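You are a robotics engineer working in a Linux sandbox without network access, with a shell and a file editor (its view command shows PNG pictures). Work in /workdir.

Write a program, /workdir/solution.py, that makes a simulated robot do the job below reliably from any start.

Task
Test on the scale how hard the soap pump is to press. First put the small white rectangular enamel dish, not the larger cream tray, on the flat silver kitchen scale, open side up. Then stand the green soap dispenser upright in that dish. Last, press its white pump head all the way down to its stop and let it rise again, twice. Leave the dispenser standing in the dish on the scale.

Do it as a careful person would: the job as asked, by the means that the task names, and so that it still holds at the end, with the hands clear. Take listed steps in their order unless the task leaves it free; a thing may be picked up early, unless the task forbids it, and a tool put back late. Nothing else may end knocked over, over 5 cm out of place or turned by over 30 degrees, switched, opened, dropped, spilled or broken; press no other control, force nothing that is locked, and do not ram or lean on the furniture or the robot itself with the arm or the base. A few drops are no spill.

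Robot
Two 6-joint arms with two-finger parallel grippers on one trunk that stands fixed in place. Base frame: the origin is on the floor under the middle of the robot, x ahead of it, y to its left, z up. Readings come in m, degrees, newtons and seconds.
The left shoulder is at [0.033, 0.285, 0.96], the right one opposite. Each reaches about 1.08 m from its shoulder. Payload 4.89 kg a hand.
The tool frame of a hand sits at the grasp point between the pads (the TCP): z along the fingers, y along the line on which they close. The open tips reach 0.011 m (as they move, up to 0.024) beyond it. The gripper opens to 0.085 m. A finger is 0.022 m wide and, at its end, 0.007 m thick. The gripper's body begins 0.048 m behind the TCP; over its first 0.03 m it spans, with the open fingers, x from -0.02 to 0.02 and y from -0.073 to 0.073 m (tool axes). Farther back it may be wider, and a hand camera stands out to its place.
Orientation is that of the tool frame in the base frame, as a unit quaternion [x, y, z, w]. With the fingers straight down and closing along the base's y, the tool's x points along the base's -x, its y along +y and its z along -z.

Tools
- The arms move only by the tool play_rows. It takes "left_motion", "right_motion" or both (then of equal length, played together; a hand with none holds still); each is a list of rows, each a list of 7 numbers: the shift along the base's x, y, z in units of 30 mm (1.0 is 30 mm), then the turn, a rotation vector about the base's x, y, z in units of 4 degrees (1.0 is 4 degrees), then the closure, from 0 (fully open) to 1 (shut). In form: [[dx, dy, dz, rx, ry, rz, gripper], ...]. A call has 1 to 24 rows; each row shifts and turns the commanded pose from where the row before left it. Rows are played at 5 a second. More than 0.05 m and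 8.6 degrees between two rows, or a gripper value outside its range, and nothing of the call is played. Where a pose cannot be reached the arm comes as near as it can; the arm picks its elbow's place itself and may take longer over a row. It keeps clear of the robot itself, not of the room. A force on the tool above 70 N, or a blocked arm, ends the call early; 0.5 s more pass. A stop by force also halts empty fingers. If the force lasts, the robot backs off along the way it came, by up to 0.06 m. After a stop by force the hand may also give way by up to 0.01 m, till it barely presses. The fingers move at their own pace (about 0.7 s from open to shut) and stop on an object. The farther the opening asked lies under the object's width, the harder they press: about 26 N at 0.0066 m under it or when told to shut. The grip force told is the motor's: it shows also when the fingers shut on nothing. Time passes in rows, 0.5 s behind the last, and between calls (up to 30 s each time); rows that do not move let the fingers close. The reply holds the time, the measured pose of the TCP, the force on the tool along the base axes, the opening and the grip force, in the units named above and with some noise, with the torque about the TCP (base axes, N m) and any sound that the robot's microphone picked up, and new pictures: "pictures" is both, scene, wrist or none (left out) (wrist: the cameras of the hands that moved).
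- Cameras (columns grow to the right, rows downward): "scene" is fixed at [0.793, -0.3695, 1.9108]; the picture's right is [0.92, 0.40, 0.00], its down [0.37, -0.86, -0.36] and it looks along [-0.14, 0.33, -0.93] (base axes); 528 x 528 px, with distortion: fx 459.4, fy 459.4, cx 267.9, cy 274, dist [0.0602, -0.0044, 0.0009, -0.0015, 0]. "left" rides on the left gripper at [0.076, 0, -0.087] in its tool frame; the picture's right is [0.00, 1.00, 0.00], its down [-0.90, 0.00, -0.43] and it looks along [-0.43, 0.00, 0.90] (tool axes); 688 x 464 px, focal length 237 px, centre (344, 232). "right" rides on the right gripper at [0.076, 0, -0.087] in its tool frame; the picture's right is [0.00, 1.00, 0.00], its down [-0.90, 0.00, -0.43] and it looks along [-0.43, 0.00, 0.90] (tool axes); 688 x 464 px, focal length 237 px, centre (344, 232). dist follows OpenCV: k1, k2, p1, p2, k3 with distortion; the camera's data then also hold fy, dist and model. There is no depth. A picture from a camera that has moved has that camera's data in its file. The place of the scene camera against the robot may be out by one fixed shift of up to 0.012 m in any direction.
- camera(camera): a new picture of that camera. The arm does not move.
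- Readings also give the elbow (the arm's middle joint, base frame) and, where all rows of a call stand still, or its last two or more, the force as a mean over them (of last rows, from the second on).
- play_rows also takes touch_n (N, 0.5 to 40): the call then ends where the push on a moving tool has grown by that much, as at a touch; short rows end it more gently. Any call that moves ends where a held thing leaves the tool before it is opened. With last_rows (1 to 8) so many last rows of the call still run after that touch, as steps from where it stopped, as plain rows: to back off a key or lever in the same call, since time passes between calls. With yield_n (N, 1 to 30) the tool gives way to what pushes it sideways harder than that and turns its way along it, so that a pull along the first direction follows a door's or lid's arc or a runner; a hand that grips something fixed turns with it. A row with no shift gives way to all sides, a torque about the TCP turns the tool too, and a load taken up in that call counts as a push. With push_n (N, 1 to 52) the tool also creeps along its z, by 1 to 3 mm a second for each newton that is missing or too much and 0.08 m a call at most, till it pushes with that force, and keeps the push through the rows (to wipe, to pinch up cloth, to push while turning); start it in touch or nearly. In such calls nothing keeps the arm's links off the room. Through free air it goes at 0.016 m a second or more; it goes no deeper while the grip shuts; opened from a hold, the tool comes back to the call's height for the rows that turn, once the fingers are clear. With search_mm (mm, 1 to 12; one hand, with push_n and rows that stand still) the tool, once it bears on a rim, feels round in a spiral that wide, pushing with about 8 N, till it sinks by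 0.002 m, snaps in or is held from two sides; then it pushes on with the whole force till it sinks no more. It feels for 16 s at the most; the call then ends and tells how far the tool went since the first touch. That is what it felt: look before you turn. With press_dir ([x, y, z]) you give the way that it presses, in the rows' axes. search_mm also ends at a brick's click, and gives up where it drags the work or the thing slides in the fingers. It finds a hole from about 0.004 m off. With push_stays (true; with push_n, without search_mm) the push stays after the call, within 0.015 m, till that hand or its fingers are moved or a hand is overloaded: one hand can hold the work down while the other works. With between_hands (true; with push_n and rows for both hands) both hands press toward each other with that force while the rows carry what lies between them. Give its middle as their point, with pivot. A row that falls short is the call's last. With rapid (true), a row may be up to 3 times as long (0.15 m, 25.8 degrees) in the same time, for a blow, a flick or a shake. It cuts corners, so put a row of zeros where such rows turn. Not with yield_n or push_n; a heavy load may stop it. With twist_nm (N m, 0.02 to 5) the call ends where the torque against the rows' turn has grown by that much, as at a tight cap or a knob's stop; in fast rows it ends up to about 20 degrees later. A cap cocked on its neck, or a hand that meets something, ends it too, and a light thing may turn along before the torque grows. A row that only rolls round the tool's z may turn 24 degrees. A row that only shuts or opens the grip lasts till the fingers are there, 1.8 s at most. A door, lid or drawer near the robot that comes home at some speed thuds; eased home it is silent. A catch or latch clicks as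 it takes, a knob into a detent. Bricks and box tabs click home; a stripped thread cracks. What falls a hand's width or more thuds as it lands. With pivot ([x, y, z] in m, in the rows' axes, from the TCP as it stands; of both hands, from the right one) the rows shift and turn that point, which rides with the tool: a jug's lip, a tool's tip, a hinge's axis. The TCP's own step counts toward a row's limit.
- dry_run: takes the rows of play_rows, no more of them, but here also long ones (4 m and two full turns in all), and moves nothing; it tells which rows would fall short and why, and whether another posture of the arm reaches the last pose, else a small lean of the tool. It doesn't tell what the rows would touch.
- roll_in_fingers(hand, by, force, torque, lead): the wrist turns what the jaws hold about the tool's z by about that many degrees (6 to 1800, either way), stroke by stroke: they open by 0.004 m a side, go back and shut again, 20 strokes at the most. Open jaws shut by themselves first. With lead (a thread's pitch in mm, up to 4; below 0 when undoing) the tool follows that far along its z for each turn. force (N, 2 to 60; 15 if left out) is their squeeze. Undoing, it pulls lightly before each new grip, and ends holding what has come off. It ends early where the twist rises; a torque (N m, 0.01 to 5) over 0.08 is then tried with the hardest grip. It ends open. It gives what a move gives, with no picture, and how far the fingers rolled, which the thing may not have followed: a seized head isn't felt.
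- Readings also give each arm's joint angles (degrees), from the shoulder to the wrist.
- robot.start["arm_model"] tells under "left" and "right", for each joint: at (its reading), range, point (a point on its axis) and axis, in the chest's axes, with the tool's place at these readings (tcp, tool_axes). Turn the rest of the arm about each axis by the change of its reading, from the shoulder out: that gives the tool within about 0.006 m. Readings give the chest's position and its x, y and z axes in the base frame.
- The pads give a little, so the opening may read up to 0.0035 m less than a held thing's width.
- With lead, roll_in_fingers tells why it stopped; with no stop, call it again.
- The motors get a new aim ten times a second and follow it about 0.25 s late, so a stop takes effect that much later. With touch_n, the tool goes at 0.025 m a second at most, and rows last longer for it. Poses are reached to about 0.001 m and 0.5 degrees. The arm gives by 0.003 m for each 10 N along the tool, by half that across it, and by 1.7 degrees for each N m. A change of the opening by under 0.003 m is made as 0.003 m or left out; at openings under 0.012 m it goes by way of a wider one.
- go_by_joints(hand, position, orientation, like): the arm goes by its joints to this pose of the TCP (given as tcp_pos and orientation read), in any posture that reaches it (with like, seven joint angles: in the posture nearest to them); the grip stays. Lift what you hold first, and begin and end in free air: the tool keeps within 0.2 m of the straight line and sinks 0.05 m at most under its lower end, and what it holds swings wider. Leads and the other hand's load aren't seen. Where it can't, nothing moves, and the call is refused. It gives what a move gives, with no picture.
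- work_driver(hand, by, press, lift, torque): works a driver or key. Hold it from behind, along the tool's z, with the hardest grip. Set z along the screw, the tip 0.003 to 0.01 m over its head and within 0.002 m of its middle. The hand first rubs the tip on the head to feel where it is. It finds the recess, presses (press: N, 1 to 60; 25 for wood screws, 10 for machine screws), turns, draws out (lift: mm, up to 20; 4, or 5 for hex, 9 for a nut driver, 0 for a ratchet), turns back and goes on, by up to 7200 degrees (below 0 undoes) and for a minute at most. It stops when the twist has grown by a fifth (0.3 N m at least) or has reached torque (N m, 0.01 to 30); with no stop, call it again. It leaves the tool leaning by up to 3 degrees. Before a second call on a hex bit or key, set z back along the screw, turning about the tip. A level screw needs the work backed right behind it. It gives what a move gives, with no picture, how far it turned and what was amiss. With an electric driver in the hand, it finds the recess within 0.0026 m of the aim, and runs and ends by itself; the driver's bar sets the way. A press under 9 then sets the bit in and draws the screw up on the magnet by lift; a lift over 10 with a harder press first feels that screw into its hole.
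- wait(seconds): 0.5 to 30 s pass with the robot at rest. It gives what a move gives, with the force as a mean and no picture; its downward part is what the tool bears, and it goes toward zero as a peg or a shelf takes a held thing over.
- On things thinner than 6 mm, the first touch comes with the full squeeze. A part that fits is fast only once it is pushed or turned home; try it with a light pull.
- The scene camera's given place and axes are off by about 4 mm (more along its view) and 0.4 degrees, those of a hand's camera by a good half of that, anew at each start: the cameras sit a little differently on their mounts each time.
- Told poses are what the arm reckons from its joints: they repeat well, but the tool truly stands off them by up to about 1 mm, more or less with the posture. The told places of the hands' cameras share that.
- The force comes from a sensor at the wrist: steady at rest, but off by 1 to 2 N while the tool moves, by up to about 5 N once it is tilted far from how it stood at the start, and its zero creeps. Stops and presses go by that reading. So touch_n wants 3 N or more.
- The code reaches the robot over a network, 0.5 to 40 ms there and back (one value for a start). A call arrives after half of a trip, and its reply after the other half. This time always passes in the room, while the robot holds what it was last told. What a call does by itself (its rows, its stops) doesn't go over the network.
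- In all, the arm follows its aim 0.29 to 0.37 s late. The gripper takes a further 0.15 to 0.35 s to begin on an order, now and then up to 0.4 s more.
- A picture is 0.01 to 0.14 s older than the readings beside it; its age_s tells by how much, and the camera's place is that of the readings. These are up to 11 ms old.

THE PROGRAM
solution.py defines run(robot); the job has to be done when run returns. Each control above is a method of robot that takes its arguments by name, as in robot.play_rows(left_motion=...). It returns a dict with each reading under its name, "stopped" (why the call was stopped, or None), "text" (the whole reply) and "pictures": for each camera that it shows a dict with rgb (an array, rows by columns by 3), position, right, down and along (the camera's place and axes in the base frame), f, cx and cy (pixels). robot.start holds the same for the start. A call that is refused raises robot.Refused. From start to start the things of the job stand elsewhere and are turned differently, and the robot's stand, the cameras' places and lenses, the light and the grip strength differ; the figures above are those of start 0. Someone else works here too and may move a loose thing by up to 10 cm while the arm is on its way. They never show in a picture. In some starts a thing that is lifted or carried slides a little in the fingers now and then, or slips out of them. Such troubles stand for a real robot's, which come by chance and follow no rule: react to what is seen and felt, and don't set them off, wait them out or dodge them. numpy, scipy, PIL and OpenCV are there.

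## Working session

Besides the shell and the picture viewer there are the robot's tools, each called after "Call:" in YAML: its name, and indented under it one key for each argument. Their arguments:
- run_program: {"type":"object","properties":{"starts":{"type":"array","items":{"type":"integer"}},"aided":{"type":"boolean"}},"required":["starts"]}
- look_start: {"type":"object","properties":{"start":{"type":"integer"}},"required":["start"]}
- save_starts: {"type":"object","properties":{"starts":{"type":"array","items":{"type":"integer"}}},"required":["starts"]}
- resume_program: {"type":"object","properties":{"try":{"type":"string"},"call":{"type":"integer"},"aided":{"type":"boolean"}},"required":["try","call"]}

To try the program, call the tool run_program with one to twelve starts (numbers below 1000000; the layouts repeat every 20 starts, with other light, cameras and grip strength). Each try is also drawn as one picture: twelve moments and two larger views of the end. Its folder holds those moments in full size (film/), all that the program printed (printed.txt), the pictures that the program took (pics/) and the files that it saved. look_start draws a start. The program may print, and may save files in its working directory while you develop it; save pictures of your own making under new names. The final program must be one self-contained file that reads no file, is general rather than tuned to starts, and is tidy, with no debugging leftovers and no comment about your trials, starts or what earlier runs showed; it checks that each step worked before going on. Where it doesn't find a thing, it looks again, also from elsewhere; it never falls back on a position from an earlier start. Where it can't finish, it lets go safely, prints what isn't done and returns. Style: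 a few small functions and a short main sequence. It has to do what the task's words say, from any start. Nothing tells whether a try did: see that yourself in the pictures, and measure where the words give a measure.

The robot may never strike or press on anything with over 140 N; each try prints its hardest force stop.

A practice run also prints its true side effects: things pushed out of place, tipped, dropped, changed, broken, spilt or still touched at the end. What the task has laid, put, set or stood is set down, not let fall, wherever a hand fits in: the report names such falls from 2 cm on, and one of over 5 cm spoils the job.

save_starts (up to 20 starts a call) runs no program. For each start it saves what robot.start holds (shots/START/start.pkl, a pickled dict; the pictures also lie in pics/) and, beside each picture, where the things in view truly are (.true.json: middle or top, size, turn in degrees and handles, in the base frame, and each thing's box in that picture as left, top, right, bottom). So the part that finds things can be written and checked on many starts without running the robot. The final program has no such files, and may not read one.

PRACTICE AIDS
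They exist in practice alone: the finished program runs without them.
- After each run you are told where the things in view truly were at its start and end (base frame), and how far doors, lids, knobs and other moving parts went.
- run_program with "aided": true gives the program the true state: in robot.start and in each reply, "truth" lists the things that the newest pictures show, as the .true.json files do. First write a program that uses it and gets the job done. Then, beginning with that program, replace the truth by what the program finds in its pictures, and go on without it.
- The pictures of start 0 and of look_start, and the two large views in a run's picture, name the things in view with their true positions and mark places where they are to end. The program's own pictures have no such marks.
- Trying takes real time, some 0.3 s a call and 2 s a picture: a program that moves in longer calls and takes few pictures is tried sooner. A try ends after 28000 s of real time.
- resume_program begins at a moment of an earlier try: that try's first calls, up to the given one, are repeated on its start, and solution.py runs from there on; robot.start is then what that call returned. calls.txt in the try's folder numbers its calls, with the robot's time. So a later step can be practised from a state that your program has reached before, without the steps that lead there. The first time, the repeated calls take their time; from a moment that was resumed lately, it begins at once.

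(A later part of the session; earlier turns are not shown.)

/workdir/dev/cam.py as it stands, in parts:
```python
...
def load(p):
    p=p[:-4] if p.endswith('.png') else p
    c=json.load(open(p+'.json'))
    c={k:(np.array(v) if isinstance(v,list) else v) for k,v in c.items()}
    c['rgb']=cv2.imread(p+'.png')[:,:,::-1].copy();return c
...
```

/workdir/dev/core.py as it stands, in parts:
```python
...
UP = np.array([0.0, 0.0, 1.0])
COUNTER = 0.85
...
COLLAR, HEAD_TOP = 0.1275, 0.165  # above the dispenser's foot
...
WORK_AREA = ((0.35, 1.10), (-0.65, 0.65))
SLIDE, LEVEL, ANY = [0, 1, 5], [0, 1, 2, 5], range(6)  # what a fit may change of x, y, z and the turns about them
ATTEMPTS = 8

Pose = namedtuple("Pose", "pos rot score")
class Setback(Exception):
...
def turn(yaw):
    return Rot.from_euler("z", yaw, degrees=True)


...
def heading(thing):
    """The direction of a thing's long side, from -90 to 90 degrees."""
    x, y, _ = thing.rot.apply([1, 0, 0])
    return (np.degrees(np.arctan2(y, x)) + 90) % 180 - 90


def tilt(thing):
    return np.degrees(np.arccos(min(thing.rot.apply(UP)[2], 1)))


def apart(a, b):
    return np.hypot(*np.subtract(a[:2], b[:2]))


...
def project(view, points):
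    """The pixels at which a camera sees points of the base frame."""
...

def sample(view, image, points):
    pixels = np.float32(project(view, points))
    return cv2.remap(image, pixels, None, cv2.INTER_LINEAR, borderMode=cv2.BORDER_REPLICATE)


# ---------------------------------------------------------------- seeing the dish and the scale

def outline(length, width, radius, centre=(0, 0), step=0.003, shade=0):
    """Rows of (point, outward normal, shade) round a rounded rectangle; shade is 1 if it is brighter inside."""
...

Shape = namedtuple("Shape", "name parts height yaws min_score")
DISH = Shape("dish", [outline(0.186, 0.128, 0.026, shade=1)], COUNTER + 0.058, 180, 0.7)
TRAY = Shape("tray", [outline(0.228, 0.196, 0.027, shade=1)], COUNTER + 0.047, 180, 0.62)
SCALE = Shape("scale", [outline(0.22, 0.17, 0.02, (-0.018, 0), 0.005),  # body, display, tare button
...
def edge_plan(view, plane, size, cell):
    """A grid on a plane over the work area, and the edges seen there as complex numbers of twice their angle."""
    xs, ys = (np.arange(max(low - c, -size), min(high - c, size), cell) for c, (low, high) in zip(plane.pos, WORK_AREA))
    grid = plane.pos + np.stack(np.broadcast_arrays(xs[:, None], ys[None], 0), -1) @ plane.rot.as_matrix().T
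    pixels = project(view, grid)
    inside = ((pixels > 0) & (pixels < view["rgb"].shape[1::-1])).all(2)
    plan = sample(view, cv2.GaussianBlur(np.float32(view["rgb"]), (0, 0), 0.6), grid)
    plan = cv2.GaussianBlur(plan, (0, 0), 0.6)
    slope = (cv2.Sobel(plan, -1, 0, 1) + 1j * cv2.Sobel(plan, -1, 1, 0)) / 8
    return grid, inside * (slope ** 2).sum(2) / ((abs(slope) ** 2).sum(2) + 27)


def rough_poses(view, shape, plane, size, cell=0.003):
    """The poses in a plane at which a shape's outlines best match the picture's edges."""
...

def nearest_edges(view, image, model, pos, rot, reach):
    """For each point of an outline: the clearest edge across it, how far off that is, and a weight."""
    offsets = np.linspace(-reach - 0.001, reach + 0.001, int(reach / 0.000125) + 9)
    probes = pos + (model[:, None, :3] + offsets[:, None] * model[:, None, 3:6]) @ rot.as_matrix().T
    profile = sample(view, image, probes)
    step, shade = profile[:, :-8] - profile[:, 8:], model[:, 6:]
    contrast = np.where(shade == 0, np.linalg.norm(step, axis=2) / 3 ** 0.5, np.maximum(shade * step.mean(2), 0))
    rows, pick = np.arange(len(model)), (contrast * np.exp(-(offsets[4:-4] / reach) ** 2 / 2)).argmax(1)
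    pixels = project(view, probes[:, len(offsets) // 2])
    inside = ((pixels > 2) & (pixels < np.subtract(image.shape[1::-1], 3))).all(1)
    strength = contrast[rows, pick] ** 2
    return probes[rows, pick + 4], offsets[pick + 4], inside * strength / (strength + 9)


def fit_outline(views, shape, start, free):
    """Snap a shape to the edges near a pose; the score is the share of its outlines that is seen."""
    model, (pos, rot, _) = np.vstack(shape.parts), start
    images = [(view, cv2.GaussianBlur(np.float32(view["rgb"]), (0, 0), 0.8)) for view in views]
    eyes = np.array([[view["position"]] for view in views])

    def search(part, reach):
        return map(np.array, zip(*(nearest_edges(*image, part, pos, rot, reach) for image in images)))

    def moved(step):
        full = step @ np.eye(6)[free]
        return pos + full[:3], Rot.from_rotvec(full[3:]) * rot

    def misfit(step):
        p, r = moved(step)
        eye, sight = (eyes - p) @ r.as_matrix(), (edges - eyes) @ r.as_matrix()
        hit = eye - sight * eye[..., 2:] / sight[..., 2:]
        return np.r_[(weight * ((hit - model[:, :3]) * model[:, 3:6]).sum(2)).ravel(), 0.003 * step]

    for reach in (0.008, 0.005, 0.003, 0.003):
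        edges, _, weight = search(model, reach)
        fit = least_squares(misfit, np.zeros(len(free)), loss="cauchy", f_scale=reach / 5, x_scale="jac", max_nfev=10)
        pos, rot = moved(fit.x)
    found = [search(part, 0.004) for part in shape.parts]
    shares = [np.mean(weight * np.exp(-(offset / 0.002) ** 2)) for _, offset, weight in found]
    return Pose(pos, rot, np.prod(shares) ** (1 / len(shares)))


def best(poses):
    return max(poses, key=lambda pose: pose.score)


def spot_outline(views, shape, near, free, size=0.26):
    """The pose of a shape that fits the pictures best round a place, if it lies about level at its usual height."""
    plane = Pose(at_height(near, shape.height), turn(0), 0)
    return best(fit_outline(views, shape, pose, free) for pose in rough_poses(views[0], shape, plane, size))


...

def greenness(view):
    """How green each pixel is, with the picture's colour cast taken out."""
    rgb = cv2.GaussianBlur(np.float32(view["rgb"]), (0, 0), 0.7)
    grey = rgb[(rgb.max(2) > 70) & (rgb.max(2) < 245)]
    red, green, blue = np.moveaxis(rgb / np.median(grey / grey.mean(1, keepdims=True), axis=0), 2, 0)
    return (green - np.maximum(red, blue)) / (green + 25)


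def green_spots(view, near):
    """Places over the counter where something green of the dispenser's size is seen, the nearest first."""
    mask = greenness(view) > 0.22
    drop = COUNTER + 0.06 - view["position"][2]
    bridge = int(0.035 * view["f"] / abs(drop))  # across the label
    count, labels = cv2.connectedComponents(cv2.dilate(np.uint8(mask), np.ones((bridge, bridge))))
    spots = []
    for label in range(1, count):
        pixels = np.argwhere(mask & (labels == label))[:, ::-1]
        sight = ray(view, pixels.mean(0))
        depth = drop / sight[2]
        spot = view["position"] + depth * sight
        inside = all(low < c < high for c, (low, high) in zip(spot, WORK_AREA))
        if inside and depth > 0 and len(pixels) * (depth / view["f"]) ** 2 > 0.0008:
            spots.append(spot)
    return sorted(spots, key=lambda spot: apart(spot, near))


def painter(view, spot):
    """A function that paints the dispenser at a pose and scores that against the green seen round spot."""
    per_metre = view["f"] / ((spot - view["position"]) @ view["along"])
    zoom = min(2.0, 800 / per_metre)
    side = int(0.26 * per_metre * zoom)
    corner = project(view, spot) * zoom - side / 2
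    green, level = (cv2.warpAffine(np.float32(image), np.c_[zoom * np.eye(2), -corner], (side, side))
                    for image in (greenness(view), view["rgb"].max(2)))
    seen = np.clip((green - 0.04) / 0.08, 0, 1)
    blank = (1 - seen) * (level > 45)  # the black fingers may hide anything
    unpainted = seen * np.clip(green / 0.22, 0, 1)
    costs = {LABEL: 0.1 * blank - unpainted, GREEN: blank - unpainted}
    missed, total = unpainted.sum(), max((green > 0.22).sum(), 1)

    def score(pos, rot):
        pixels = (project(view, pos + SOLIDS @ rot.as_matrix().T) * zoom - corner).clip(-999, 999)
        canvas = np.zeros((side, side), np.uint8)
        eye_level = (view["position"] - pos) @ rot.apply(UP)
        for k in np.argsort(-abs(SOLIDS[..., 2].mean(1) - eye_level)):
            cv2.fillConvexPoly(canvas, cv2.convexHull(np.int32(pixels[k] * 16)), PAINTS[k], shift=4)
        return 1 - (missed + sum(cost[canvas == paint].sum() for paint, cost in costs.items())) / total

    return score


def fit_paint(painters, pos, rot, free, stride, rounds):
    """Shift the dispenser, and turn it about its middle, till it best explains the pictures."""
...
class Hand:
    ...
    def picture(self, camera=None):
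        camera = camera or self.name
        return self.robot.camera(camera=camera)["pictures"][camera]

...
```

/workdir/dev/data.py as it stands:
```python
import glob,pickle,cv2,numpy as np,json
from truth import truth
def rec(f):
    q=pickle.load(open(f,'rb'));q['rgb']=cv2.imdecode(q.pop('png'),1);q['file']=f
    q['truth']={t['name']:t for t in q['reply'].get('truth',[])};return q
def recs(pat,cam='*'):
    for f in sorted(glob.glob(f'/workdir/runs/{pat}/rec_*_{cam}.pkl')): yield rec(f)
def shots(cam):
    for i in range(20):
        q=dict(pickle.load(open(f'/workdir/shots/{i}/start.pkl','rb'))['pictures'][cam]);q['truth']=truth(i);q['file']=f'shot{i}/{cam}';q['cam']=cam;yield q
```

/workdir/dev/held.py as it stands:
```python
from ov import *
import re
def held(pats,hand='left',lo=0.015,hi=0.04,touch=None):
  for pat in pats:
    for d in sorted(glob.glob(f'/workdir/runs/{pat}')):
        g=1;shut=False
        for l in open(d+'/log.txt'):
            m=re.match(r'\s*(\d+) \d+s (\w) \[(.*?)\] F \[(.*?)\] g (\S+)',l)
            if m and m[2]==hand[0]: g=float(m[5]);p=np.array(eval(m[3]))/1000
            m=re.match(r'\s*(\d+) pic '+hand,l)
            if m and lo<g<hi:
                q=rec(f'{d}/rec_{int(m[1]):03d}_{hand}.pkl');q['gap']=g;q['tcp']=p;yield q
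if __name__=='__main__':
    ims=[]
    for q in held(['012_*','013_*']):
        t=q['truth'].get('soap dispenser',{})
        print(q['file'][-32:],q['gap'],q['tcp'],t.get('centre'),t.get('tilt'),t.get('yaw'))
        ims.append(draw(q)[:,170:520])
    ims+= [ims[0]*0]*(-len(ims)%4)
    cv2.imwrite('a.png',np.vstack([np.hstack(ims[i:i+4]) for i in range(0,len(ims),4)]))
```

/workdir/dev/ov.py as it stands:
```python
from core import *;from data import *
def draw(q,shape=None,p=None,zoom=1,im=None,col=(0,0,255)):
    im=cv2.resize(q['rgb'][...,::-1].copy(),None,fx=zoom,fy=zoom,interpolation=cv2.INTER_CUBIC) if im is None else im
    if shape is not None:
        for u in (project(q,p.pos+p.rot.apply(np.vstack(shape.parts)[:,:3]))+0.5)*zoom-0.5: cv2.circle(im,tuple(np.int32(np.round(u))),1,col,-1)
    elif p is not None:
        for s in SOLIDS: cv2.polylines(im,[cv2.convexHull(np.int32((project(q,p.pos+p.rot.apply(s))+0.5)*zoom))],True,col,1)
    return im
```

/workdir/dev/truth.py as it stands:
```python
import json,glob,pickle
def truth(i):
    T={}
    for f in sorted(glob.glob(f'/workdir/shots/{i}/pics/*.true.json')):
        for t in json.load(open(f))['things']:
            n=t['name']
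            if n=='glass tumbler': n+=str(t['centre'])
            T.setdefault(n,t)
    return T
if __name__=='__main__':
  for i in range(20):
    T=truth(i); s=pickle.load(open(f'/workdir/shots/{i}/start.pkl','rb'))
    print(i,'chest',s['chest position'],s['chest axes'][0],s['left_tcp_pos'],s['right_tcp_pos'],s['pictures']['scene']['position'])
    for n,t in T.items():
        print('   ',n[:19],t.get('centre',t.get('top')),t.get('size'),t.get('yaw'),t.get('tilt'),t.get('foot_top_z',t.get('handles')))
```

View /workdir/dev/a.png

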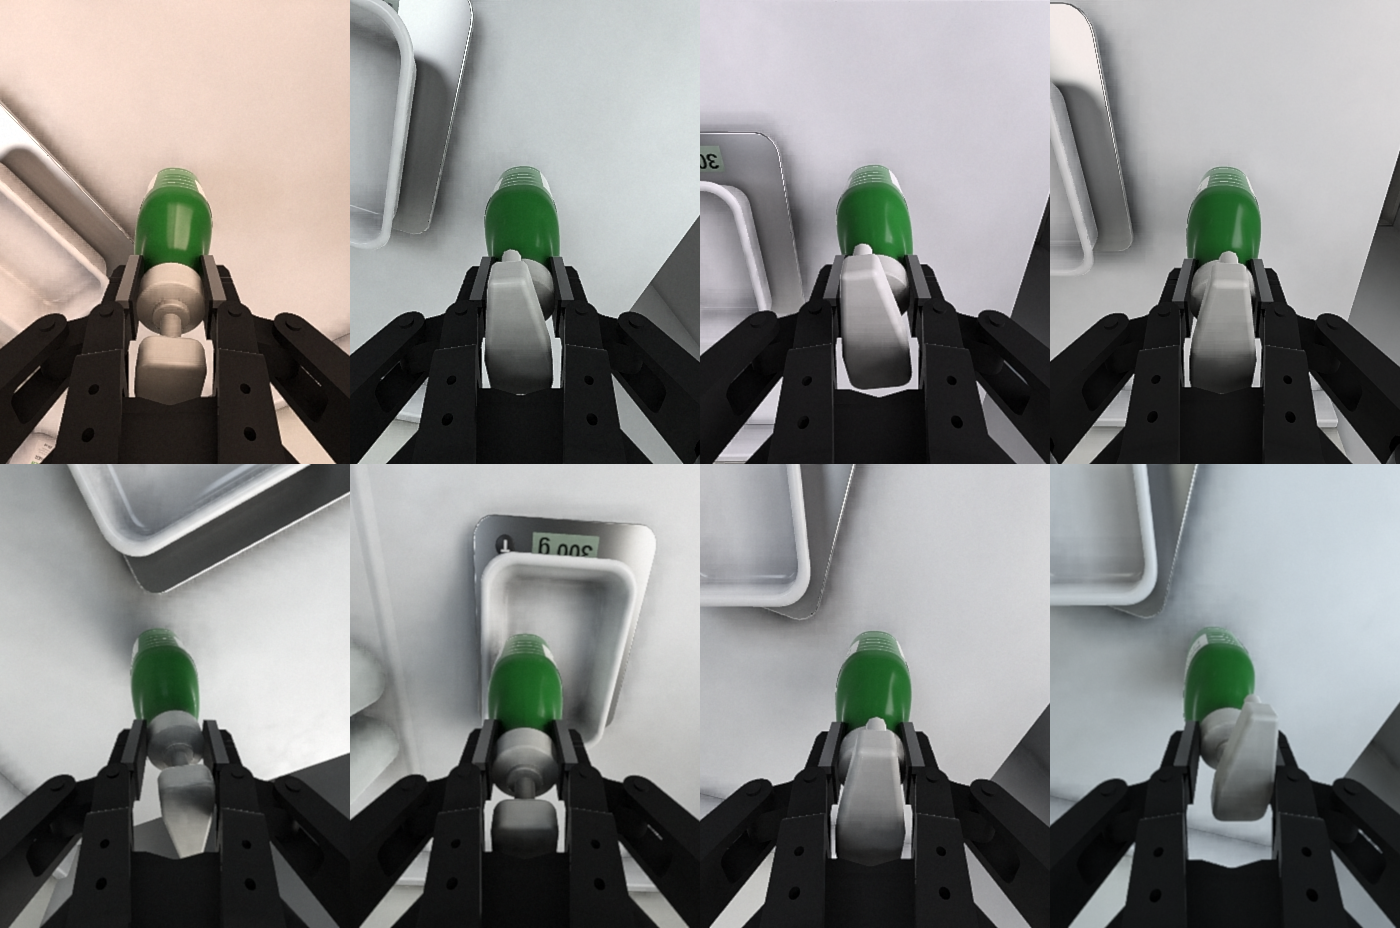

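```bash
cd /workdir/dev; cat > t14.py <<'E'
from held import *
import time
for q in held(['011_*','012_*','013_*']):
    t=q['truth'].get('soap dispenser',{})
    if not t: continue
    # tool rot from camera
    M=np.array([q['right'],q['down'],q['along']]).T@np.array([[0,1,0],[-0.9,0,-0.43],[-0.43,0,0.9]])
    R=Rot.from_matrix(M); x=R.apply([-1,0,0]); yaw=np.degrees(np.arctan2(x[1],x[0]))
    foot=q['tcp']-[0,0,COLLAR-0.0035]
    t0=time.time()
    ps=[painter(q,foot+0.06*UP)]
    fits=[fit_paint(ps,foot-[0,0,dz],turn(yaw+f),ANY,1,250) for f in (0,180) for dz in (0,0.025)]
    p=best(fits)
    c=p.pos+0.0685*p.rot.apply(UP)
    print(q['file'][-30:],q['gap'],'s%.2f'%p.score,'tilt %.1f/%s'%(tilt(p),t['tilt']),'err',np.round((c-t['centre'])*1000),'foot',np.round(R.inv().apply(p.pos-q['tcp'])*1000),'true c',np.round(R.inv().apply(t['centre']-q['tcp'])*1000),'yaw',round((heading(p)-t['yaw']+90)%180-90),'%.1fs'%(time.time()-t0))
E
python3 t14.py
```

```text
s/011_start16/rec_046_left.pkl 0.0304 s0.95 tilt 3.6/1 err [ 0.  2. -9.] foot [  4.   1. 133.] true c [ 1. -1. 55.] yaw 1 0.2s
s/011_start18/rec_047_left.pkl 0.0308 s0.95 tilt 2.4/1 err [  2.  -3. -14.] foot [ -0.   0. 149.] true c [-1.  1. 66.] yaw 1 0.2s
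s/011_start18/rec_080_left.pkl 0.0304 s0.91 tilt 3.1/1 err [-1. -2. -9.] foot [  5.  -1. 156.] true c [-0.  1. 79.] yaw 0 0.2s
s/011_start19/rec_048_left.pkl 0.0316 s0.94 tilt 8.1/7 err [  4.   0. -12.] foot [  4. -14. 152.] true c [ 3. -6. 72.] yaw 2 0.2s
s/011_start20/rec_072_left.pkl 0.0304 s0.93 tilt 3.4/1 err [  3.  -1. -15.] foot [  3.  -3. 139.] true c [ 2.  1. 56.] yaw -1 0.2s
s/011_start20/rec_095_left.pkl 0.0304 s0.94 tilt 2.6/0 err [  2.  -2. -12.] foot [  2.  -1. 135.] true c [ 1. -0. 55.] yaw 0 0.2s
s/011_start21/rec_046_left.pkl 0.0304 s0.97 tilt 2.5/1 err [  4.  -2. -16.] foot [ -1.   1. 141.] true c [ 0. -0. 56.] yaw -1 0.2s
ns/012_start1/rec_055_left.pkl 0.0304 s0.97 tilt 3.2/0 err [-1. -1. -9.] foot [  1.   1. 133.] true c [-2.  1. 56.] yaw 1 0.1s
s/012_start17/rec_054_left.pkl 0.0305 s0.95 tilt 2.7/0 err [  4.   0. -13.] foot [  1.  -1. 138.] true c [ 2. -0. 56.] yaw -1 0.2s
s/012_start22/rec_055_left.pkl 0.0303 s0.91 tilt 1.4/0 err [  2.   2. -10.] foot [  1.   1. 137.] true c [ 1. -0. 59.] yaw 3 0.1s
s/013_start23/rec_058_left.pkl 0.0304 s0.95 tilt 2.5/0 err [  8.  -0. -16.] foot [ -1.   1. 140.] true c [ 4.  0. 56.] yaw 1 0.1s
s/013_start24/rec_056_left.pkl 0.0317 s0.97 tilt 6.8/7 err [  2.   4. -18.] foot [ -2. -14. 158.] true c [-1. -7. 72.] yaw 2 0.2s
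s/013_start24/rec_137_left.pkl 0.0304 s0.92 tilt 1.7/1 err [  2.   1. -11.] foot [ -2.   2. 134.] true c [-1. -0. 55.] yaw 0 0.1s
s/013_start27/rec_058_left.pkl 0.0305 s0.95 tilt 1.5/1 err [  5.   0. -11.] foot [ -1.   0. 136.] true c [ 2.  1. 56.] yaw -1 0.2s
ns/013_start7/rec_058_left.pkl 0.0313 s0.95 tilt 8.0/7 err [  2.   2. -10.] foot [  1. -14. 150.] true c [ 2. -6. 72.] yaw 0 0.2s
```

```bash
cd /workdir/dev; cat > pairs.py <<'E'
from ov import *
import re
def pairs(pats):
  "consecutive look_at picture pairs, with the last known truth"
  for pat in pats:
    for d in sorted(glob.glob(f'/workdir/runs/{pat}')):
        T={};prev=None
        for f in sorted(glob.glob(d+'/rec_*.pkl')):
            q=rec(f);T.update(q['truth']);q['T']=dict(T);q['n']=int(f.split('rec_')[1][:3])
            if prev and q['n']==prev['n']+2 and q['cam']==prev['cam']!='scene' and abs(abs(q['position'][1]-prev['position'][1])-0.08)<0.01 and abs(q['position'][2]-prev['position'][2])<0.005:
                yield prev,q; prev=None
            else: prev=q
def aim(p):
    return np.r_[(np.array(p[0]['position'])+p[1]['position'])[:2]/2+[0.045+0.096,0],0.85]
if __name__=='__main__':
    out=[];seen=set()
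    for p in pairs(['012_*','013_*']):
        a=aim(p);key=(p[0]['file'].split('/')[3],p[0]['cam'],tuple(np.round(a,2)),str(p[1]['T'].get('white enamel dish',{}).get('centre')),str(p[1]['T'].get('soap dispenser',{}).get('centre')))
        if key in seen: continue
        seen.add(key);out.append(p)
    print(len(out));pickle.dump(out,open('pairs.pkl','wb'))
E
python3 pairs.py; nproc
cat > bench.py <<'E'
import sys,time,importlib
from multiprocessing import Pool
from pairs import *
import core
cv2.setNumThreads(1)
P=pickle.load(open('pairs.pkl','rb'))
def one(i):
    p=P[i];a=aim(p);T=p[1]['T'];d=T['white enamel dish'];b=T['soap dispenser']
    t0=time.time();s=spot_outline(list(p),DISH,a,ANY)
    c=s.pos-0.023*s.rot.apply(UP);e=np.abs(c-d['centre']).max()
    return p[0]['file'][14:],apart(a,d['centre']),apart(b['centre'],d['centre'])<0.05,s.score,e,tilt(s),time.time()-t0
with Pool() as pool: R=pool.map(one,range(len(P)))
for name,sel in (('plain',lambda r:r[1]<0.06 and not r[2]),('bottle',lambda r:r[1]<0.06 and r[2]),('far',lambda r:r[1]>=0.06)):
    S=[r for r in R if sel(r)];g=[r for r in S if r[4]<0.015];w=[r for r in S if r[4]>=0.015]
    print(name,len(S),'right',len(g),np.round(np.percentile([r[3] for r in g],[0,10,50,100]),2),'maxerr %.1f tilt %.1f'%(max(r[4] for r in g)*1000,max(r[5] for r in g)),'wrong',len(w),np.round(sorted([r[3] for r in w])[-5:],2))
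    if name!='far':
        for r in w+[r for r in g if r[5]>2.5]: print('   ',r)
print('time',np.mean([r[6] for r in R]))
E
python3 bench.py
```

```text
103
2
plain 40 right 40 [0.81 0.88 0.94 0.96] maxerr 5.4 tilt 4.5 wrong 0 []
    ('012_start7/rec_284_right.pkl', np.float64(0.009630160954002664), np.False_, np.float64(0.8209841197123746), np.float64(0.002565320263337556), np.float64(3.3300758067970997), 0.43903684616088867)
    ('013_start24/rec_018_right.pkl', np.float64(0.005202163011671185), np.False_, np.float64(0.8095125212409765), np.float64(0.005410609819121448), np.float64(4.505662545982786), 0.43358778953552246)
bottle 15 right 14 [0.66 0.7  0.8  0.84] maxerr 5.3 tilt 1.5 wrong 1 [0.37]
    ('013_start24/rec_066_left.pkl', np.float64(0.007031536105290288), np.True_, np.float64(0.3683193178376483), np.float64(0.175359150601486), np.float64(5.23481124515718), 0.43870019912719727)
far 48 right 4 [0.68 0.69 0.78 0.91] maxerr 7.9 tilt 4.2 wrong 44 [0.53 0.55 0.55 0.57 0.59]
time 0.4266428854858991
```

```bash
cd /workdir/dev; cp core.py core_v3.py; python3 - <<'E'
s=open('core.py').read()
# move greenness up, add unhidden
g=s[s.index('def greenness'):s.index('def green_spots')]
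s=s.replace(g,'')
s=s.replace('''# ---------------------------------------------------------------- seeing the dish and the scale
''',g+'''def edge_image(view):
    """The smoothed picture, with a fourth channel that is 1 on and round the green dispenser, which hides things."""
    hidden = cv2.dilate(np.float32(greenness(view) > 0.22), np.ones((9, 9)))
    return np.dstack([cv2.GaussianBlur(np.float32(view["rgb"]), (0, 0), 0.7), hidden])


# ---------------------------------------------------------------- seeing the dish and the scale
''')
s=s.replace('''    plan = sample(view, cv2.GaussianBlur(np.float32(view["rgb"]), (0, 0), 0.6), grid)
    plan = cv2.GaussianBlur(plan, (0, 0), 0.6)
    slope = (cv2.Sobel(plan, -1, 0, 1) + 1j * cv2.Sobel(plan, -1, 1, 0)) / 8
    return grid, inside * (slope ** 2).sum(2) / ((abs(slope) ** 2).sum(2) + 27)
''','''    plan = cv2.GaussianBlur(sample(view, edge_image(view), grid), (0, 0), 0.6)
    slope = (cv2.Sobel(plan, -1, 0, 1) + 1j * cv2.Sobel(plan, -1, 1, 0))[..., :3] / 8
    return grid, inside * (1 - plan[..., 3]) * (slope ** 2).sum(2) / ((abs(slope) ** 2).sum(2) + 27)
''')
s=s.replace('''    """For each point of an outline: the clearest edge across it, how far off that is, and a weight."""''','''    """For each point of an outline: the clearest edge across it, a weight, and how well that bears the point out."""''')
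s=s.replace('''    step, shade = profile[:, :-8] - profile[:, 8:], model[:, 6:]
''','''    step, shade = profile[:, :-8, :3] - profile[:, 8:, :3], model[:, 6:]
''')
s=s.replace('''    strength = contrast[rows, pick] ** 2
    return probes[rows, pick + 4], offsets[pick + 4], inside * strength / (strength + 9)
''','''    strength, hidden = contrast[rows, pick] ** 2, profile[:, len(offsets) // 2, 3]
    weight = inside * (1 - hidden) * strength / (strength + 9)
    return probes[rows, pick + 4], weight, weight * np.exp(-(offsets[pick + 4] / 0.002) ** 2) + 0.6 * hidden
''')
s=s.replace('''    images = [(view, cv2.GaussianBlur(np.float32(view["rgb"]), (0, 0), 0.8)) for view in views]
''','''    images = [(view, edge_image(view)) for view in views]
''')
s=s.replace("edges, _, weight = search(model, reach)","edges, weight, _ = search(model, reach)")
s=s.replace('''    found = [search(part, 0.004) for part in shape.parts]
    shares = [np.mean(weight * np.exp(-(offset / 0.002) ** 2)) for _, offset, weight in found]
''','''    shares = [np.mean(support) for _, _, support in (search(part, 0.004) for part in shape.parts)]
''')
s=s.replace('''    return best(fit_outline(views, shape, pose, free) for pose in rough_poses(views[0], shape, plane, size))''','''    return best(fit_outline(views, shape, pose, free) for view in views for pose in rough_poses(view, shape, plane, size))''')
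open('core.py','w').write(s)
E
python3 bench.py
```

```text
plain 40 right 40 [0.84 0.88 0.94 0.96] maxerr 4.9 tilt 2.7 wrong 0 []
    ('012_start7/rec_325_right.pkl', np.float64(0.009788002860645122), np.False_, np.float64(0.8393448620146917), np.float64(0.0024750266655259034), np.float64(2.696483697200711), 2.1230785846710205)
bottle 15 right 15 [0.7  0.74 0.81 0.85] maxerr 5.2 tilt 1.3 wrong 0 []
far 48 right 8 [0.55 0.55 0.68 0.91] maxerr 7.8 tilt 4.2 wrong 40 [0.53 0.56 0.56 0.58 0.63]
time 2.0763181343819332
```

```bash
cd /workdir/dev; python3 - <<'E'
s=open('core.py').read()
old=s[s.index('def greenness'):s.index('# ---------------------------------------------------------------- seeing the dish and the scale')]
s=s.replace(old,'''def prepare(view):
    """Add how green each pixel is, free of the colour cast, and a smooth picture whose fourth channel marks green."""
    rgb = cv2.GaussianBlur(np.float32(view["rgb"]), (0, 0), 0.7)
    grey = rgb[(rgb.max(2) > 70) & (rgb.max(2) < 245)]
    red, green, blue = np.moveaxis(rgb / np.median(grey / grey.mean(1, keepdims=True), axis=0), 2, 0)
    green = np.float32((green - np.maximum(red, blue)) / (green + 25))
    return dict(view, green=green, smooth=np.dstack([rgb, cv2.dilate(np.float32(green > VIVID), np.ones((9, 9)))]))


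''')
s=s.replace('''def sample(view, image, points):
    pixels = np.float32(project(view, points))
    return cv2.remap(image, pixels, None, cv2.INTER_LINEAR, borderMode=cv2.BORDER_REPLICATE)
''','''def sample(view, points):
    """The colours that a camera sees at a grid of points, and whether the dispenser or the picture's end hides them."""
    pixels = np.float32(project(view, points))
    seen = cv2.remap(view["smooth"], pixels, None, cv2.INTER_LINEAR, borderMode=cv2.BORDER_REPLICATE)
    return seen[..., :3], seen[..., 3], ((pixels > 2) & (pixels < np.subtract(view["rgb"].shape[1::-1], 3))).all(2)
''')
s=s.replace('''    pixels = project(view, grid)
    inside = ((pixels > 0) & (pixels < view["rgb"].shape[1::-1])).all(2)
    plan = cv2.GaussianBlur(sample(view, edge_image(view), grid), (0, 0), 0.6)
    slope = (cv2.Sobel(plan, -1, 0, 1) + 1j * cv2.Sobel(plan, -1, 1, 0))[..., :3] / 8
    return grid, inside * (1 - plan[..., 3]) * (slope''','''    plan, hidden, inside = sample(view, grid)
    plan = cv2.GaussianBlur(plan, (0, 0), 0.6)
    slope = (cv2.Sobel(plan, -1, 0, 1) + 1j * cv2.Sobel(plan, -1, 1, 0)) / 8
    return grid, inside * (1 - hidden) * (slope''')
s=s.replace('def nearest_edges(view, image, model,','def nearest_edges(view, model,')
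s=s.replace('''    profile = sample(view, image, probes)
    step, shade = profile[:, :-8, :3] - profile[:, 8:, :3], model[:, 6:]
''','''    profile, hidden, inside = sample(view, probes)
    step, shade = profile[:, :-8] - profile[:, 8:], model[:, 6:]
''')
s=s.replace('''    pixels = project(view, probes[:, len(offsets) // 2])
    inside = ((pixels > 2) & (pixels < np.subtract(image.shape[1::-1], 3))).all(1)
    strength, hidden = contrast[rows, pick] ** 2, profile[:, len(offsets) // 2, 3]
    weight = inside * (1 - hidden) * strength / (strength + 9)
''','''    strength, hidden = contrast[rows, pick] ** 2, hidden[:, len(offsets) // 2]
    weight = inside.all(1) * (1 - hidden) * strength / (strength + 9)
''')
s=s.replace('''    images = [(view, edge_image(view)) for view in views]
''','')
s=s.replace("nearest_edges(*image, part, pos, rot, reach) for image in images","nearest_edges(view, part, pos, rot, reach) for view in views")
s=s.replace('mask = greenness(view) > 0.22','mask = view["green"] > VIVID')
s=s.replace('(greenness(view), view["rgb"].max(2))','(view["green"], view["rgb"].max(2))')
s=s.replace('np.clip(green / 0.22, 0, 1)','np.clip(green / VIVID, 0, 1)').replace('(green > 0.22)','(green > VIVID)')
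s=s.replace('ATTEMPTS = 8','VIVID = 0.22  # the greenness of the dispenser, at the least\nATTEMPTS = 8')
s=s.replace('return self.robot.camera(camera=camera)["pictures"][camera]','return prepare(self.robot.camera(camera=camera)["pictures"][camera])')
open('core.py','w').write(s)
d=open('data.py').read()
d=d.replace("for t in q['reply'].get('truth',[])};return q","for t in q['reply'].get('truth',[])};return prepare(q)").replace("q['cam']=cam;yield q","q['cam']=cam;yield prepare(q)").replace("from truth import truth","from truth import truth\nfrom core import prepare")
open('data.py','w').write(d)
b=open('bench.py').read()
b=b.replace("p=P[i];","p=[prepare(v) for v in P[i]];").replace("return p[0]['file'][14:],","return (i,p[0]['file'][14:],s),").replace("print('   ',r)","print('   ',r[0][:2],np.round(r[1:],3))")
b+='''
W=sorted([r for r in R if r[4]>=0.015],key=lambda r:-r[3])[:3]+sorted([r for r in R if r[4]<0.015 and r[1]<0.06],key=lambda r:r[3])[:3]
ims=[draw(P[r[0][0]][0],DISH,r[0][2])[:380,60:600] for r in W];print([round(r[3],2) for r in W])
cv2.imwrite('a.png',np.vstack([np.hstack(ims[:3]),np.hstack(ims[3:])]))
'''
open('bench.py','w').write(b)
E
grep -n greenness core.py; python3 bench.py
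```

```text
28:VIVID = 0.22  # the greenness of the dispenser, at the least
plain 40 right 40 [0.84 0.88 0.94 0.96] maxerr 4.9 tilt 2.7 wrong 0 []
    (53, '012_start7/rec_325_right.pkl') [1.000e-02 0.000e+00 8.390e-01 2.000e-03 2.696e+00 8.900e-01]
bottle 15 right 15 [0.7  0.74 0.81 0.85] maxerr 5.2 tilt 1.3 wrong 0 []
far 48 right 8 [0.54 0.54 0.67 0.91] maxerr 7.9 tilt 4.3 wrong 40 [0.53 0.56 0.56 0.58 0.63]
time 0.8372196178991818
[np.float64(0.63), np.float64(0.58), np.float64(0.56), np.float64(0.7), np.float64(0.73), np.float64(0.75)]
```

View /workdir/dev/a.png

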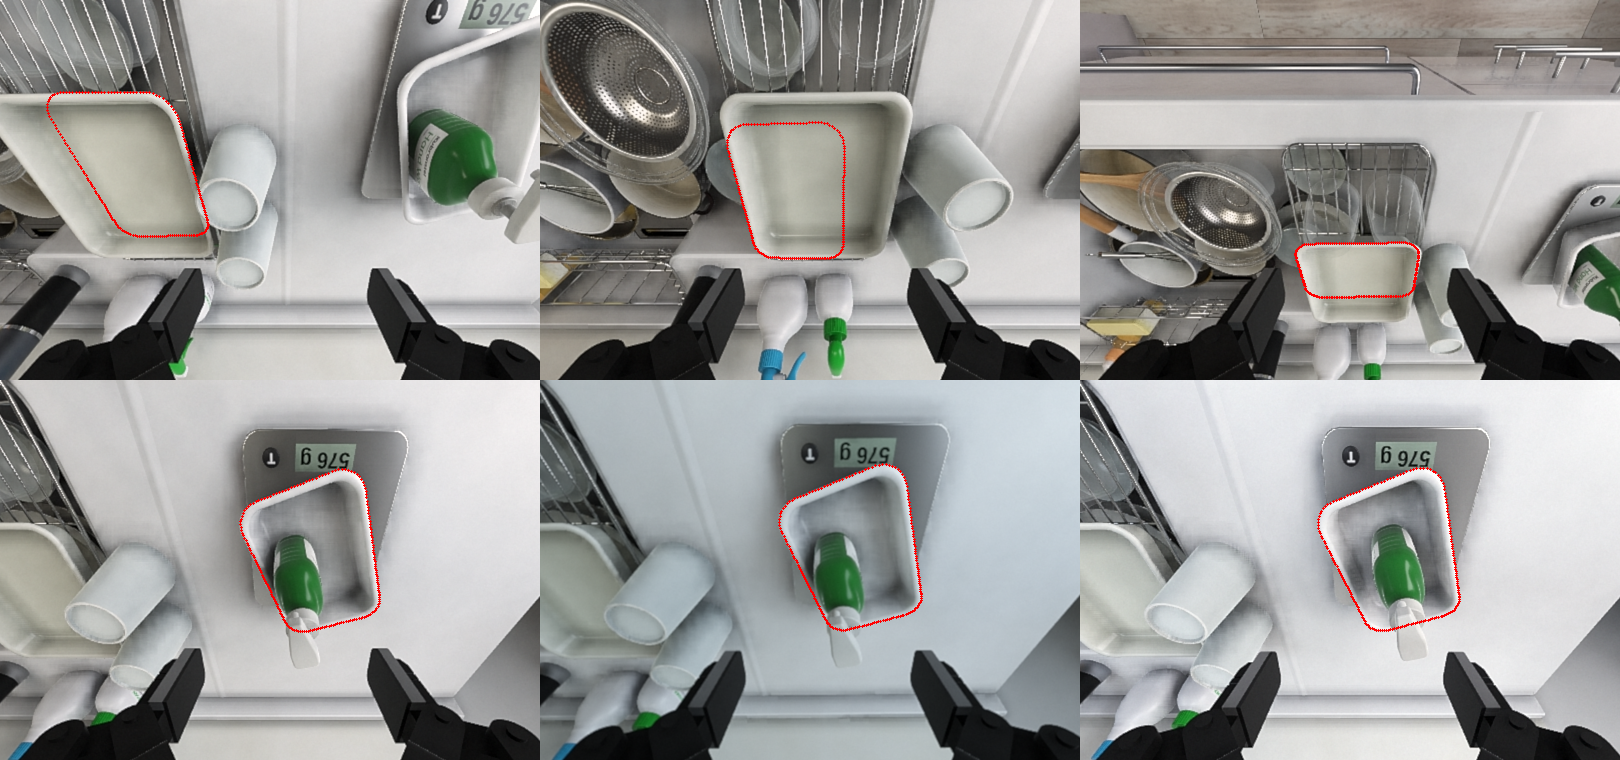

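```bash
cd /workdir/dev; cat > bench2.py <<'E'
import sys,time
from multiprocessing import Pool
from pairs import *
cv2.setNumThreads(1)
P=pickle.load(open('pairs.pkl','rb'))
def sides(*rings):
    m=np.vstack(rings);k=np.round(np.arctan2(m[:,4],m[:,3])/(np.pi/2))%4
    return [m[k==i] for i in range(4)]
O=outline(0.186,0.128,0.026,shade=1)
V={'sides':sides(O)}
for w in (0.006,0.008,0.010): V[f'in{w}']=sides(outline(0.186,0.128,0.026,shade=1,step=0.004),outline(0.186-2*w,0.128-2*w,0.026-w,shade=-1,step=0.004))
def one(a):
    i,name=a
    p=[prepare(v) for v in P[i]];a=aim(p);T=p[1]['T'];d=T['white enamel dish'];b=T['soap dispenser']
    s=spot_outline(list(p),DISH._replace(parts=V[name]),a,ANY)
    c=s.pos-0.023*s.rot.apply(UP);e=np.abs(c-d['centre']).max()
    return i,apart(a,d['centre']),apart(b['centre'],d['centre'])<0.05,s.score,e,tilt(s),c[2]-d['centre'][2]
for nm in V:
  print(nm)
  with Pool() as pool: R=pool.map(one,[(i,nm) for i in range(len(P))])
  for name,sel in (('plain',lambda r:r[1]<0.06 and not r[2]),('bottle',lambda r:r[1]<0.06 and r[2]),('far',lambda r:r[1]>=0.06)):
    S=[r for r in R if sel(r)];g=[r for r in S if r[4]<0.015];w=[r for r in S if r[4]>=0.015]
    print('  ',name,len(S),'right',len(g),np.round(np.percentile([r[3] for r in g],[0,10,50,100]),2),'maxerr %.1f tilt %.1f dz %.1f'%(max(r[4] for r in g)*1000,max(r[5] for r in g),1000*np.mean([r[6] for r in g])),'wrong',len(w),np.round(sorted([r[3] for r in w])[-5:],2))
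E
python3 bench2.py
```

```text
sides
   plain 40 right 40 [0.81 0.86 0.93 0.96] maxerr 4.9 tilt 2.7 dz -1.3 wrong 0 []
   bottle 15 right 15 [0.62 0.67 0.77 0.82] maxerr 5.2 tilt 1.3 dz -3.3 wrong 0 []
   far 48 right 5 [0.57 0.6  0.68 0.91] maxerr 5.5 tilt 1.5 dz -2.0 wrong 43 [0.53 0.53 0.54 0.55 0.61]
in0.006
   plain 40 right 40 [0.66 0.7  0.71 0.75] maxerr 5.0 tilt 1.4 dz -1.4 wrong 0 []
   bottle 15 right 15 [0.66 0.66 0.69 0.73] maxerr 5.6 tilt 1.4 dz -3.7 wrong 0 []
   far 48 right 6 [0.52 0.52 0.64 0.73] maxerr 6.1 tilt 1.1 dz -2.5 wrong 42 [0.36 0.37 0.39 0.4  0.41]
in0.008
   plain 40 right 40 [0.71 0.75 0.78 0.83] maxerr 4.8 tilt 1.2 dz -1.1 wrong 0 []
   bottle 15 right 15 [0.67 0.69 0.72 0.78] maxerr 4.4 tilt 1.0 dz -2.5 wrong 0 []
   far 48 right 6 [0.52 0.53 0.65 0.85] maxerr 5.4 tilt 2.5 dz -1.7 wrong 42 [0.31 0.39 0.4  0.42 0.44]
in0.01
   plain 40 right 40 [0.61 0.64 0.67 0.72] maxerr 4.7 tilt 1.3 dz -0.8 wrong 0 []
   bottle 15 right 15 [0.53 0.54 0.59 0.6 ] maxerr 4.1 tilt 1.9 dz -2.1 wrong 0 []
   far 48 right 6 [0.2  0.35 0.57 0.68] maxerr 5.2 tilt 3.4 dz -2.2 wrong 42 [0.35 0.37 0.4  0.42 0.44]
```

```bash
cd /workdir/dev; python3 - <<'E'
s=open('core.py').read()
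s=s.replace('''Shape = namedtuple("Shape", "name parts height yaws min_score")
DISH = Shape("dish", [outline(0.186, 0.128, 0.026, shade=1)], COUNTER + 0.058, 180, 0.7)
''','''def four_sides(*outlines):
    rows = np.vstack(outlines)
    quarter = np.round(np.arctan2(rows[:, 4], rows[:, 3]) / (np.pi / 2)) % 4
    return [rows[quarter == k] for k in range(4)]


Shape = namedtuple("Shape", "name parts height yaws min_score")
DISH = Shape("dish", four_sides(outline(0.186, 0.128, 0.026, step=0.004, shade=1),  # both edges of its bright rim
                                outline(0.171, 0.113, 0.018, step=0.004, shade=-1)), COUNTER + 0.058, 180, 0.56)
''')
open('core.py','w').write(s)
E
cat > t15.py <<'E'
from held import *
from multiprocessing import Pool
cv2.setNumThreads(1)
def scene(q):
    d=q['truth'].get('white enamel dish')
    if not d: return None
    s=spot_outline([q],DISH,np.mean(WORK_AREA,axis=1),SLIDE,size=1)
    return q['file'][-28:],round(s.score,2),round(apart(s.pos,d['centre'])*1000)
def near(q):
    d=q['truth'].get('white enamel dish')
    if not d: return None
    t=Pose(np.array(d['centre'])+0.023*UP,turn(d['yaw']+90),0)
    s=fit_outline([q],DISH,t,SLIDE)
    o=[fit_outline([q],DISH,Pose(t.pos+dd,t.rot,0),SLIDE) for dd in ([0.02,0,0],[0,0.02,0],[0,-0.03,0],[-0.04,0,0])]
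    return round(s.score,2),round(apart(s.pos,d['centre'])*1000),round(max(x.score for x in o if apart(x.pos,t.pos)>0.012),2)
with Pool() as p:
    R=p.map(scene,list(shots('scene'))+list(recs('010_*','scene'))[::2]+list(recs('013_start24','scene')))
    R=[r for r in R if r];print(len(R),sorted(r[1] for r in R if r[2]<25)[:8],[r for r in R if r[2]>=25])
    R=p.map(near,list(held(['01[0-3]_*'],'right',0.03,0.036)));print(sorted(R))
E
python3 t15.py; python3 bench.py
```

```text
50 [np.float64(0.52), np.float64(0.68), np.float64(0.68), np.float64(0.69), np.float64(0.69), np.float64(0.7), np.float64(0.75), np.float64(0.77)] []
[(np.float64(0.0), 0, np.float64(0.0)), (np.float64(0.0), 0, np.float64(0.0)), (np.float64(0.0), 0, np.float64(0.0)), (np.float64(0.0), 0, np.float64(0.0)), (np.float64(0.0), 0, np.float64(0.0)), (np.float64(0.27), 6, np.float64(0.29)), (np.float64(0.32), 3, np.float64(0.34)), (np.float64(0.33), 4, np.float64(0.31)), (np.float64(0.46), 2, np.float64(0.32)), (np.float64(0.49), 4, np.float64(0.33)), (np.float64(0.5), 1, np.float64(0.32)), (np.float64(0.5), 2, np.float64(0.32)), (np.float64(0.5), 3, np.float64(0.33)), (np.float64(0.51), 1, np.float64(0.33)), (np.float64(0.51), 3, np.float64(0.31)), (np.float64(0.55), 3, np.float64(0.34)), (np.float64(0.55), 3, np.float64(0.35)), (np.float64(0.56), 0, np.float64(0.35)), (np.float64(0.56), 1, np.float64(0.33)), (np.float64(0.57), 0, np.float64(0.34)), (np.float64(0.57), 1, np.float64(0.33)), (np.float64(0.57), 1, np.float64(0.35)), (np.float64(0.57), 3, np.float64(0.39)), (np.float64(0.58), 0, np.float64(0.33)), (np.float64(0.58), 1, np.float64(0.34)), (np.float64(0.58), 1, np.float64(0.34)), (np.float64(0.58), 1, np.float64(0.35)), (np.float64(0.58), 1, np.float64(0.36)), (np.float64(0.58), 3, np.float64(0.34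)), (np.float64(0.58), 3, np.float64(0.34)), (np.float64(0.58), 3, np.float64(0.37)), (np.float64(0.59), 0, np.float64(0.34)), (np.float64(0.59), 1, np.float64(0.37)), (np.float64(0.59), 1, np.float64(0.39)), (np.float64(0.59), 3, np.float64(0.35)), (np.float64(0.59), 3, np.float64(0.38)), (np.float64(0.59), 3, np.float64(0.39)), (np.float64(0.6), 1, np.float64(0.33)), (np.float64(0.6), 3, np.float64(0.35)), (np.float64(0.6), 3, np.float64(0.35)), (np.float64(0.6), 3, np.float64(0.41)), (np.float64(0.61), 3, np.float64(0.39)), (np.float64(0.62), 0, np.float64(0.35)), (np.float64(0.62), 3, np.float64(0.34)), (np.float64(0.62), 4, np.float64(0.37)), (np.float64(0.62), 6, np.float64(0.35)), (np.float64(0.63), 2, np.float64(0.36)), (np.float64(0.64), 1, np.float64(0.32)), (np.float64(0.65), 4, np.float64(0.35))]
plain 40 right 40 [0.71 0.76 0.78 0.82] maxerr 4.9 tilt 1.4 wrong 0 []
bottle 15 right 15 [0.68 0.71 0.73 0.79] maxerr 4.6 tilt 1.2 wrong 0 []
far 48 right 6 [0.52 0.54 0.65 0.84] maxerr 5.7 tilt 2.0 wrong 42 [0.32 0.4  0.41 0.41 0.43]
time 0.9372045253087016
[np.float64(0.43), np.float64(0.41), np.float64(0.41), np.float64(0.68), np.float64(0.7), np.float64(0.71)]
```

```bash
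cd /workdir/dev; cat > t16.py <<'E'
from held import *
ims=[]
for q in held(['01[0-3]_*'],'right',0.03,0.036):
    d=q['truth'].get('white enamel dish')
    if not d: continue
    t=Pose(np.array(d['centre'])+0.023*UP,turn(d['yaw']+90),0)
    s=fit_outline([q],DISH,t,SLIDE)
    if s.score<0.5: print(q['file'][-30:],q['tcp'],d['centre'],d['tilt'],round(s.score,2)); ims.append(cv2.resize(draw(q,DISH,s),None,fx=.5,fy=.5,interpolation=cv2.INTER_AREA))
ims+= [ims[0]*0]*(-len(ims)%4)
cv2.imwrite('a.png',np.vstack([np.hstack(ims[i:i+4]) for i in range(0,len(ims),4)]))
E
python3 t16.py
```

```text
/010_start13/rec_013_right.pkl [ 0.695 -0.276  0.971] [0.72, -0.343, 0.883] 0 0.46
s/010_start9/rec_013_right.pkl [ 0.752 -0.272  0.964] [0.77, -0.343, 0.883] 0 0.27
/011_start16/rec_015_right.pkl [ 0.792 -0.222  0.963] [0.82, -0.293, 0.883] 0 0.32
/011_start16/rec_081_right.pkl [ 0.774 -0.227  0.989] [0.745, 0.229, 0.887] 19 0.0
/011_start16/rec_128_right.pkl [ 0.773 -0.228  0.987] [0.745, 0.229, 0.887] 19 0.0
/011_start16/rec_185_right.pkl [ 0.754 -0.234  0.987] [0.745, 0.229, 0.887] 19 0.0
/011_start16/rec_272_right.pkl [ 0.774 -0.226  0.992] [0.745, 0.229, 0.887] 19 0.0
/011_start16/rec_295_right.pkl [ 0.773 -0.226  0.992] [0.745, 0.229, 0.887] 19 0.0
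/011_start19/rec_015_right.pkl [ 0.748 -0.274  0.966] [0.77, -0.343, 0.883] 0 0.33
/013_start24/rec_023_right.pkl [ 0.745 -0.28   0.965] [0.77, -0.343, 0.883] 0 0.49
```

View /workdir/dev/a.png

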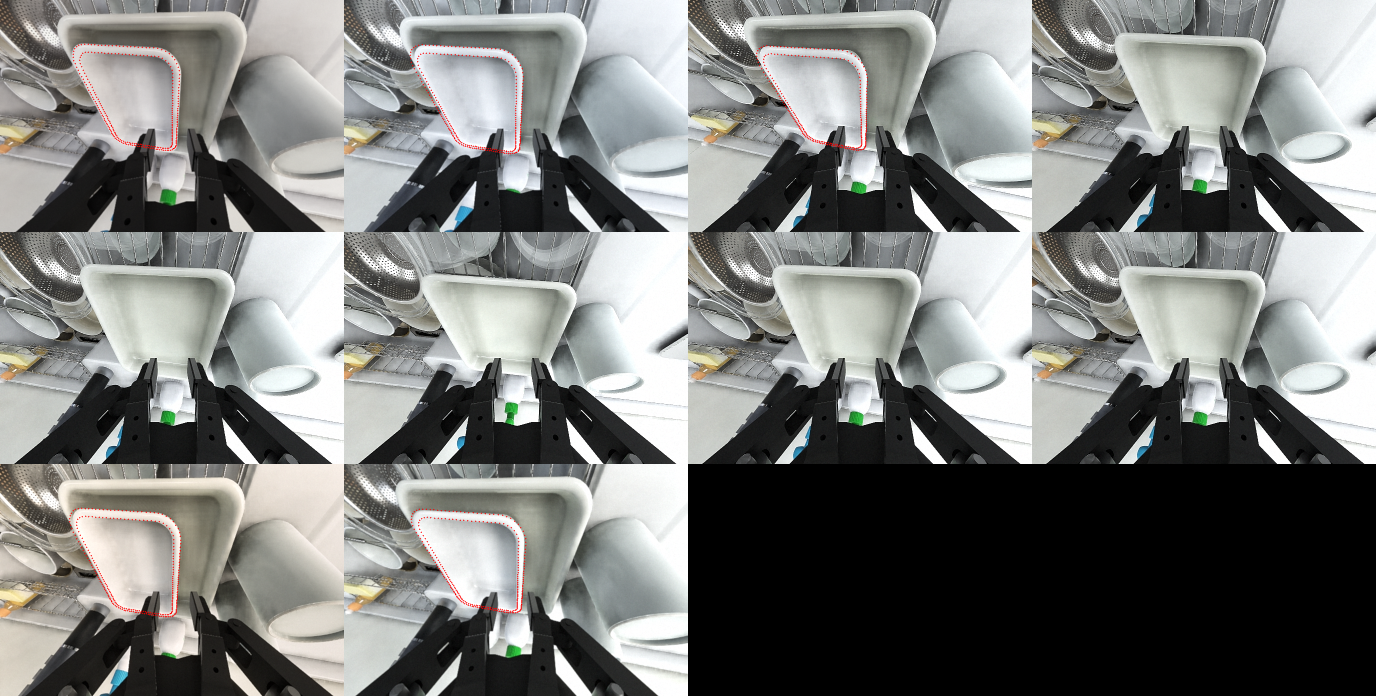

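```bash
cd /workdir/dev; cat > t16.py <<'E'
from held import *
from multiprocessing import Pool
cv2.setNumThreads(1)
def near(q):
    d=q['truth'].get('white enamel dish')
    if not d or d['tilt']>3: return None
    t=Pose(np.array(d['centre'])+0.023*UP,turn(d['yaw']+90),0)
    s=fit_outline([q],DISH,t,LEVEL)
    o=[fit_outline([q],DISH,Pose(t.pos+dd,t.rot,0),LEVEL) for dd in ([0.02,0,0],[0,0.02,0],[0,-0.03,0],[-0.04,0,0],[0,0.05,0])]
    return s.score,apart(s.pos,d['centre'])*1000,max(x.score for x in o if apart(x.pos,t.pos)>0.012)
with Pool() as p:
    R=np.array([r for r in p.map(near,list(held(['01[0-3]_*'],'right',0.03,0.036))) if r]);print(np.sort(R,0).round(2)[[0,1,2,3,-3,-2,-1]])
E
python3 t16.py
```

```text
[[0.56 0.07 0.33]
 [0.57 0.26 0.34]
 [0.57 0.27 0.34]
 [0.57 0.37 0.34]
 [0.65 5.17 0.4 ]
 [0.66 5.62 0.41]
 [0.69 6.42 0.43]]
```

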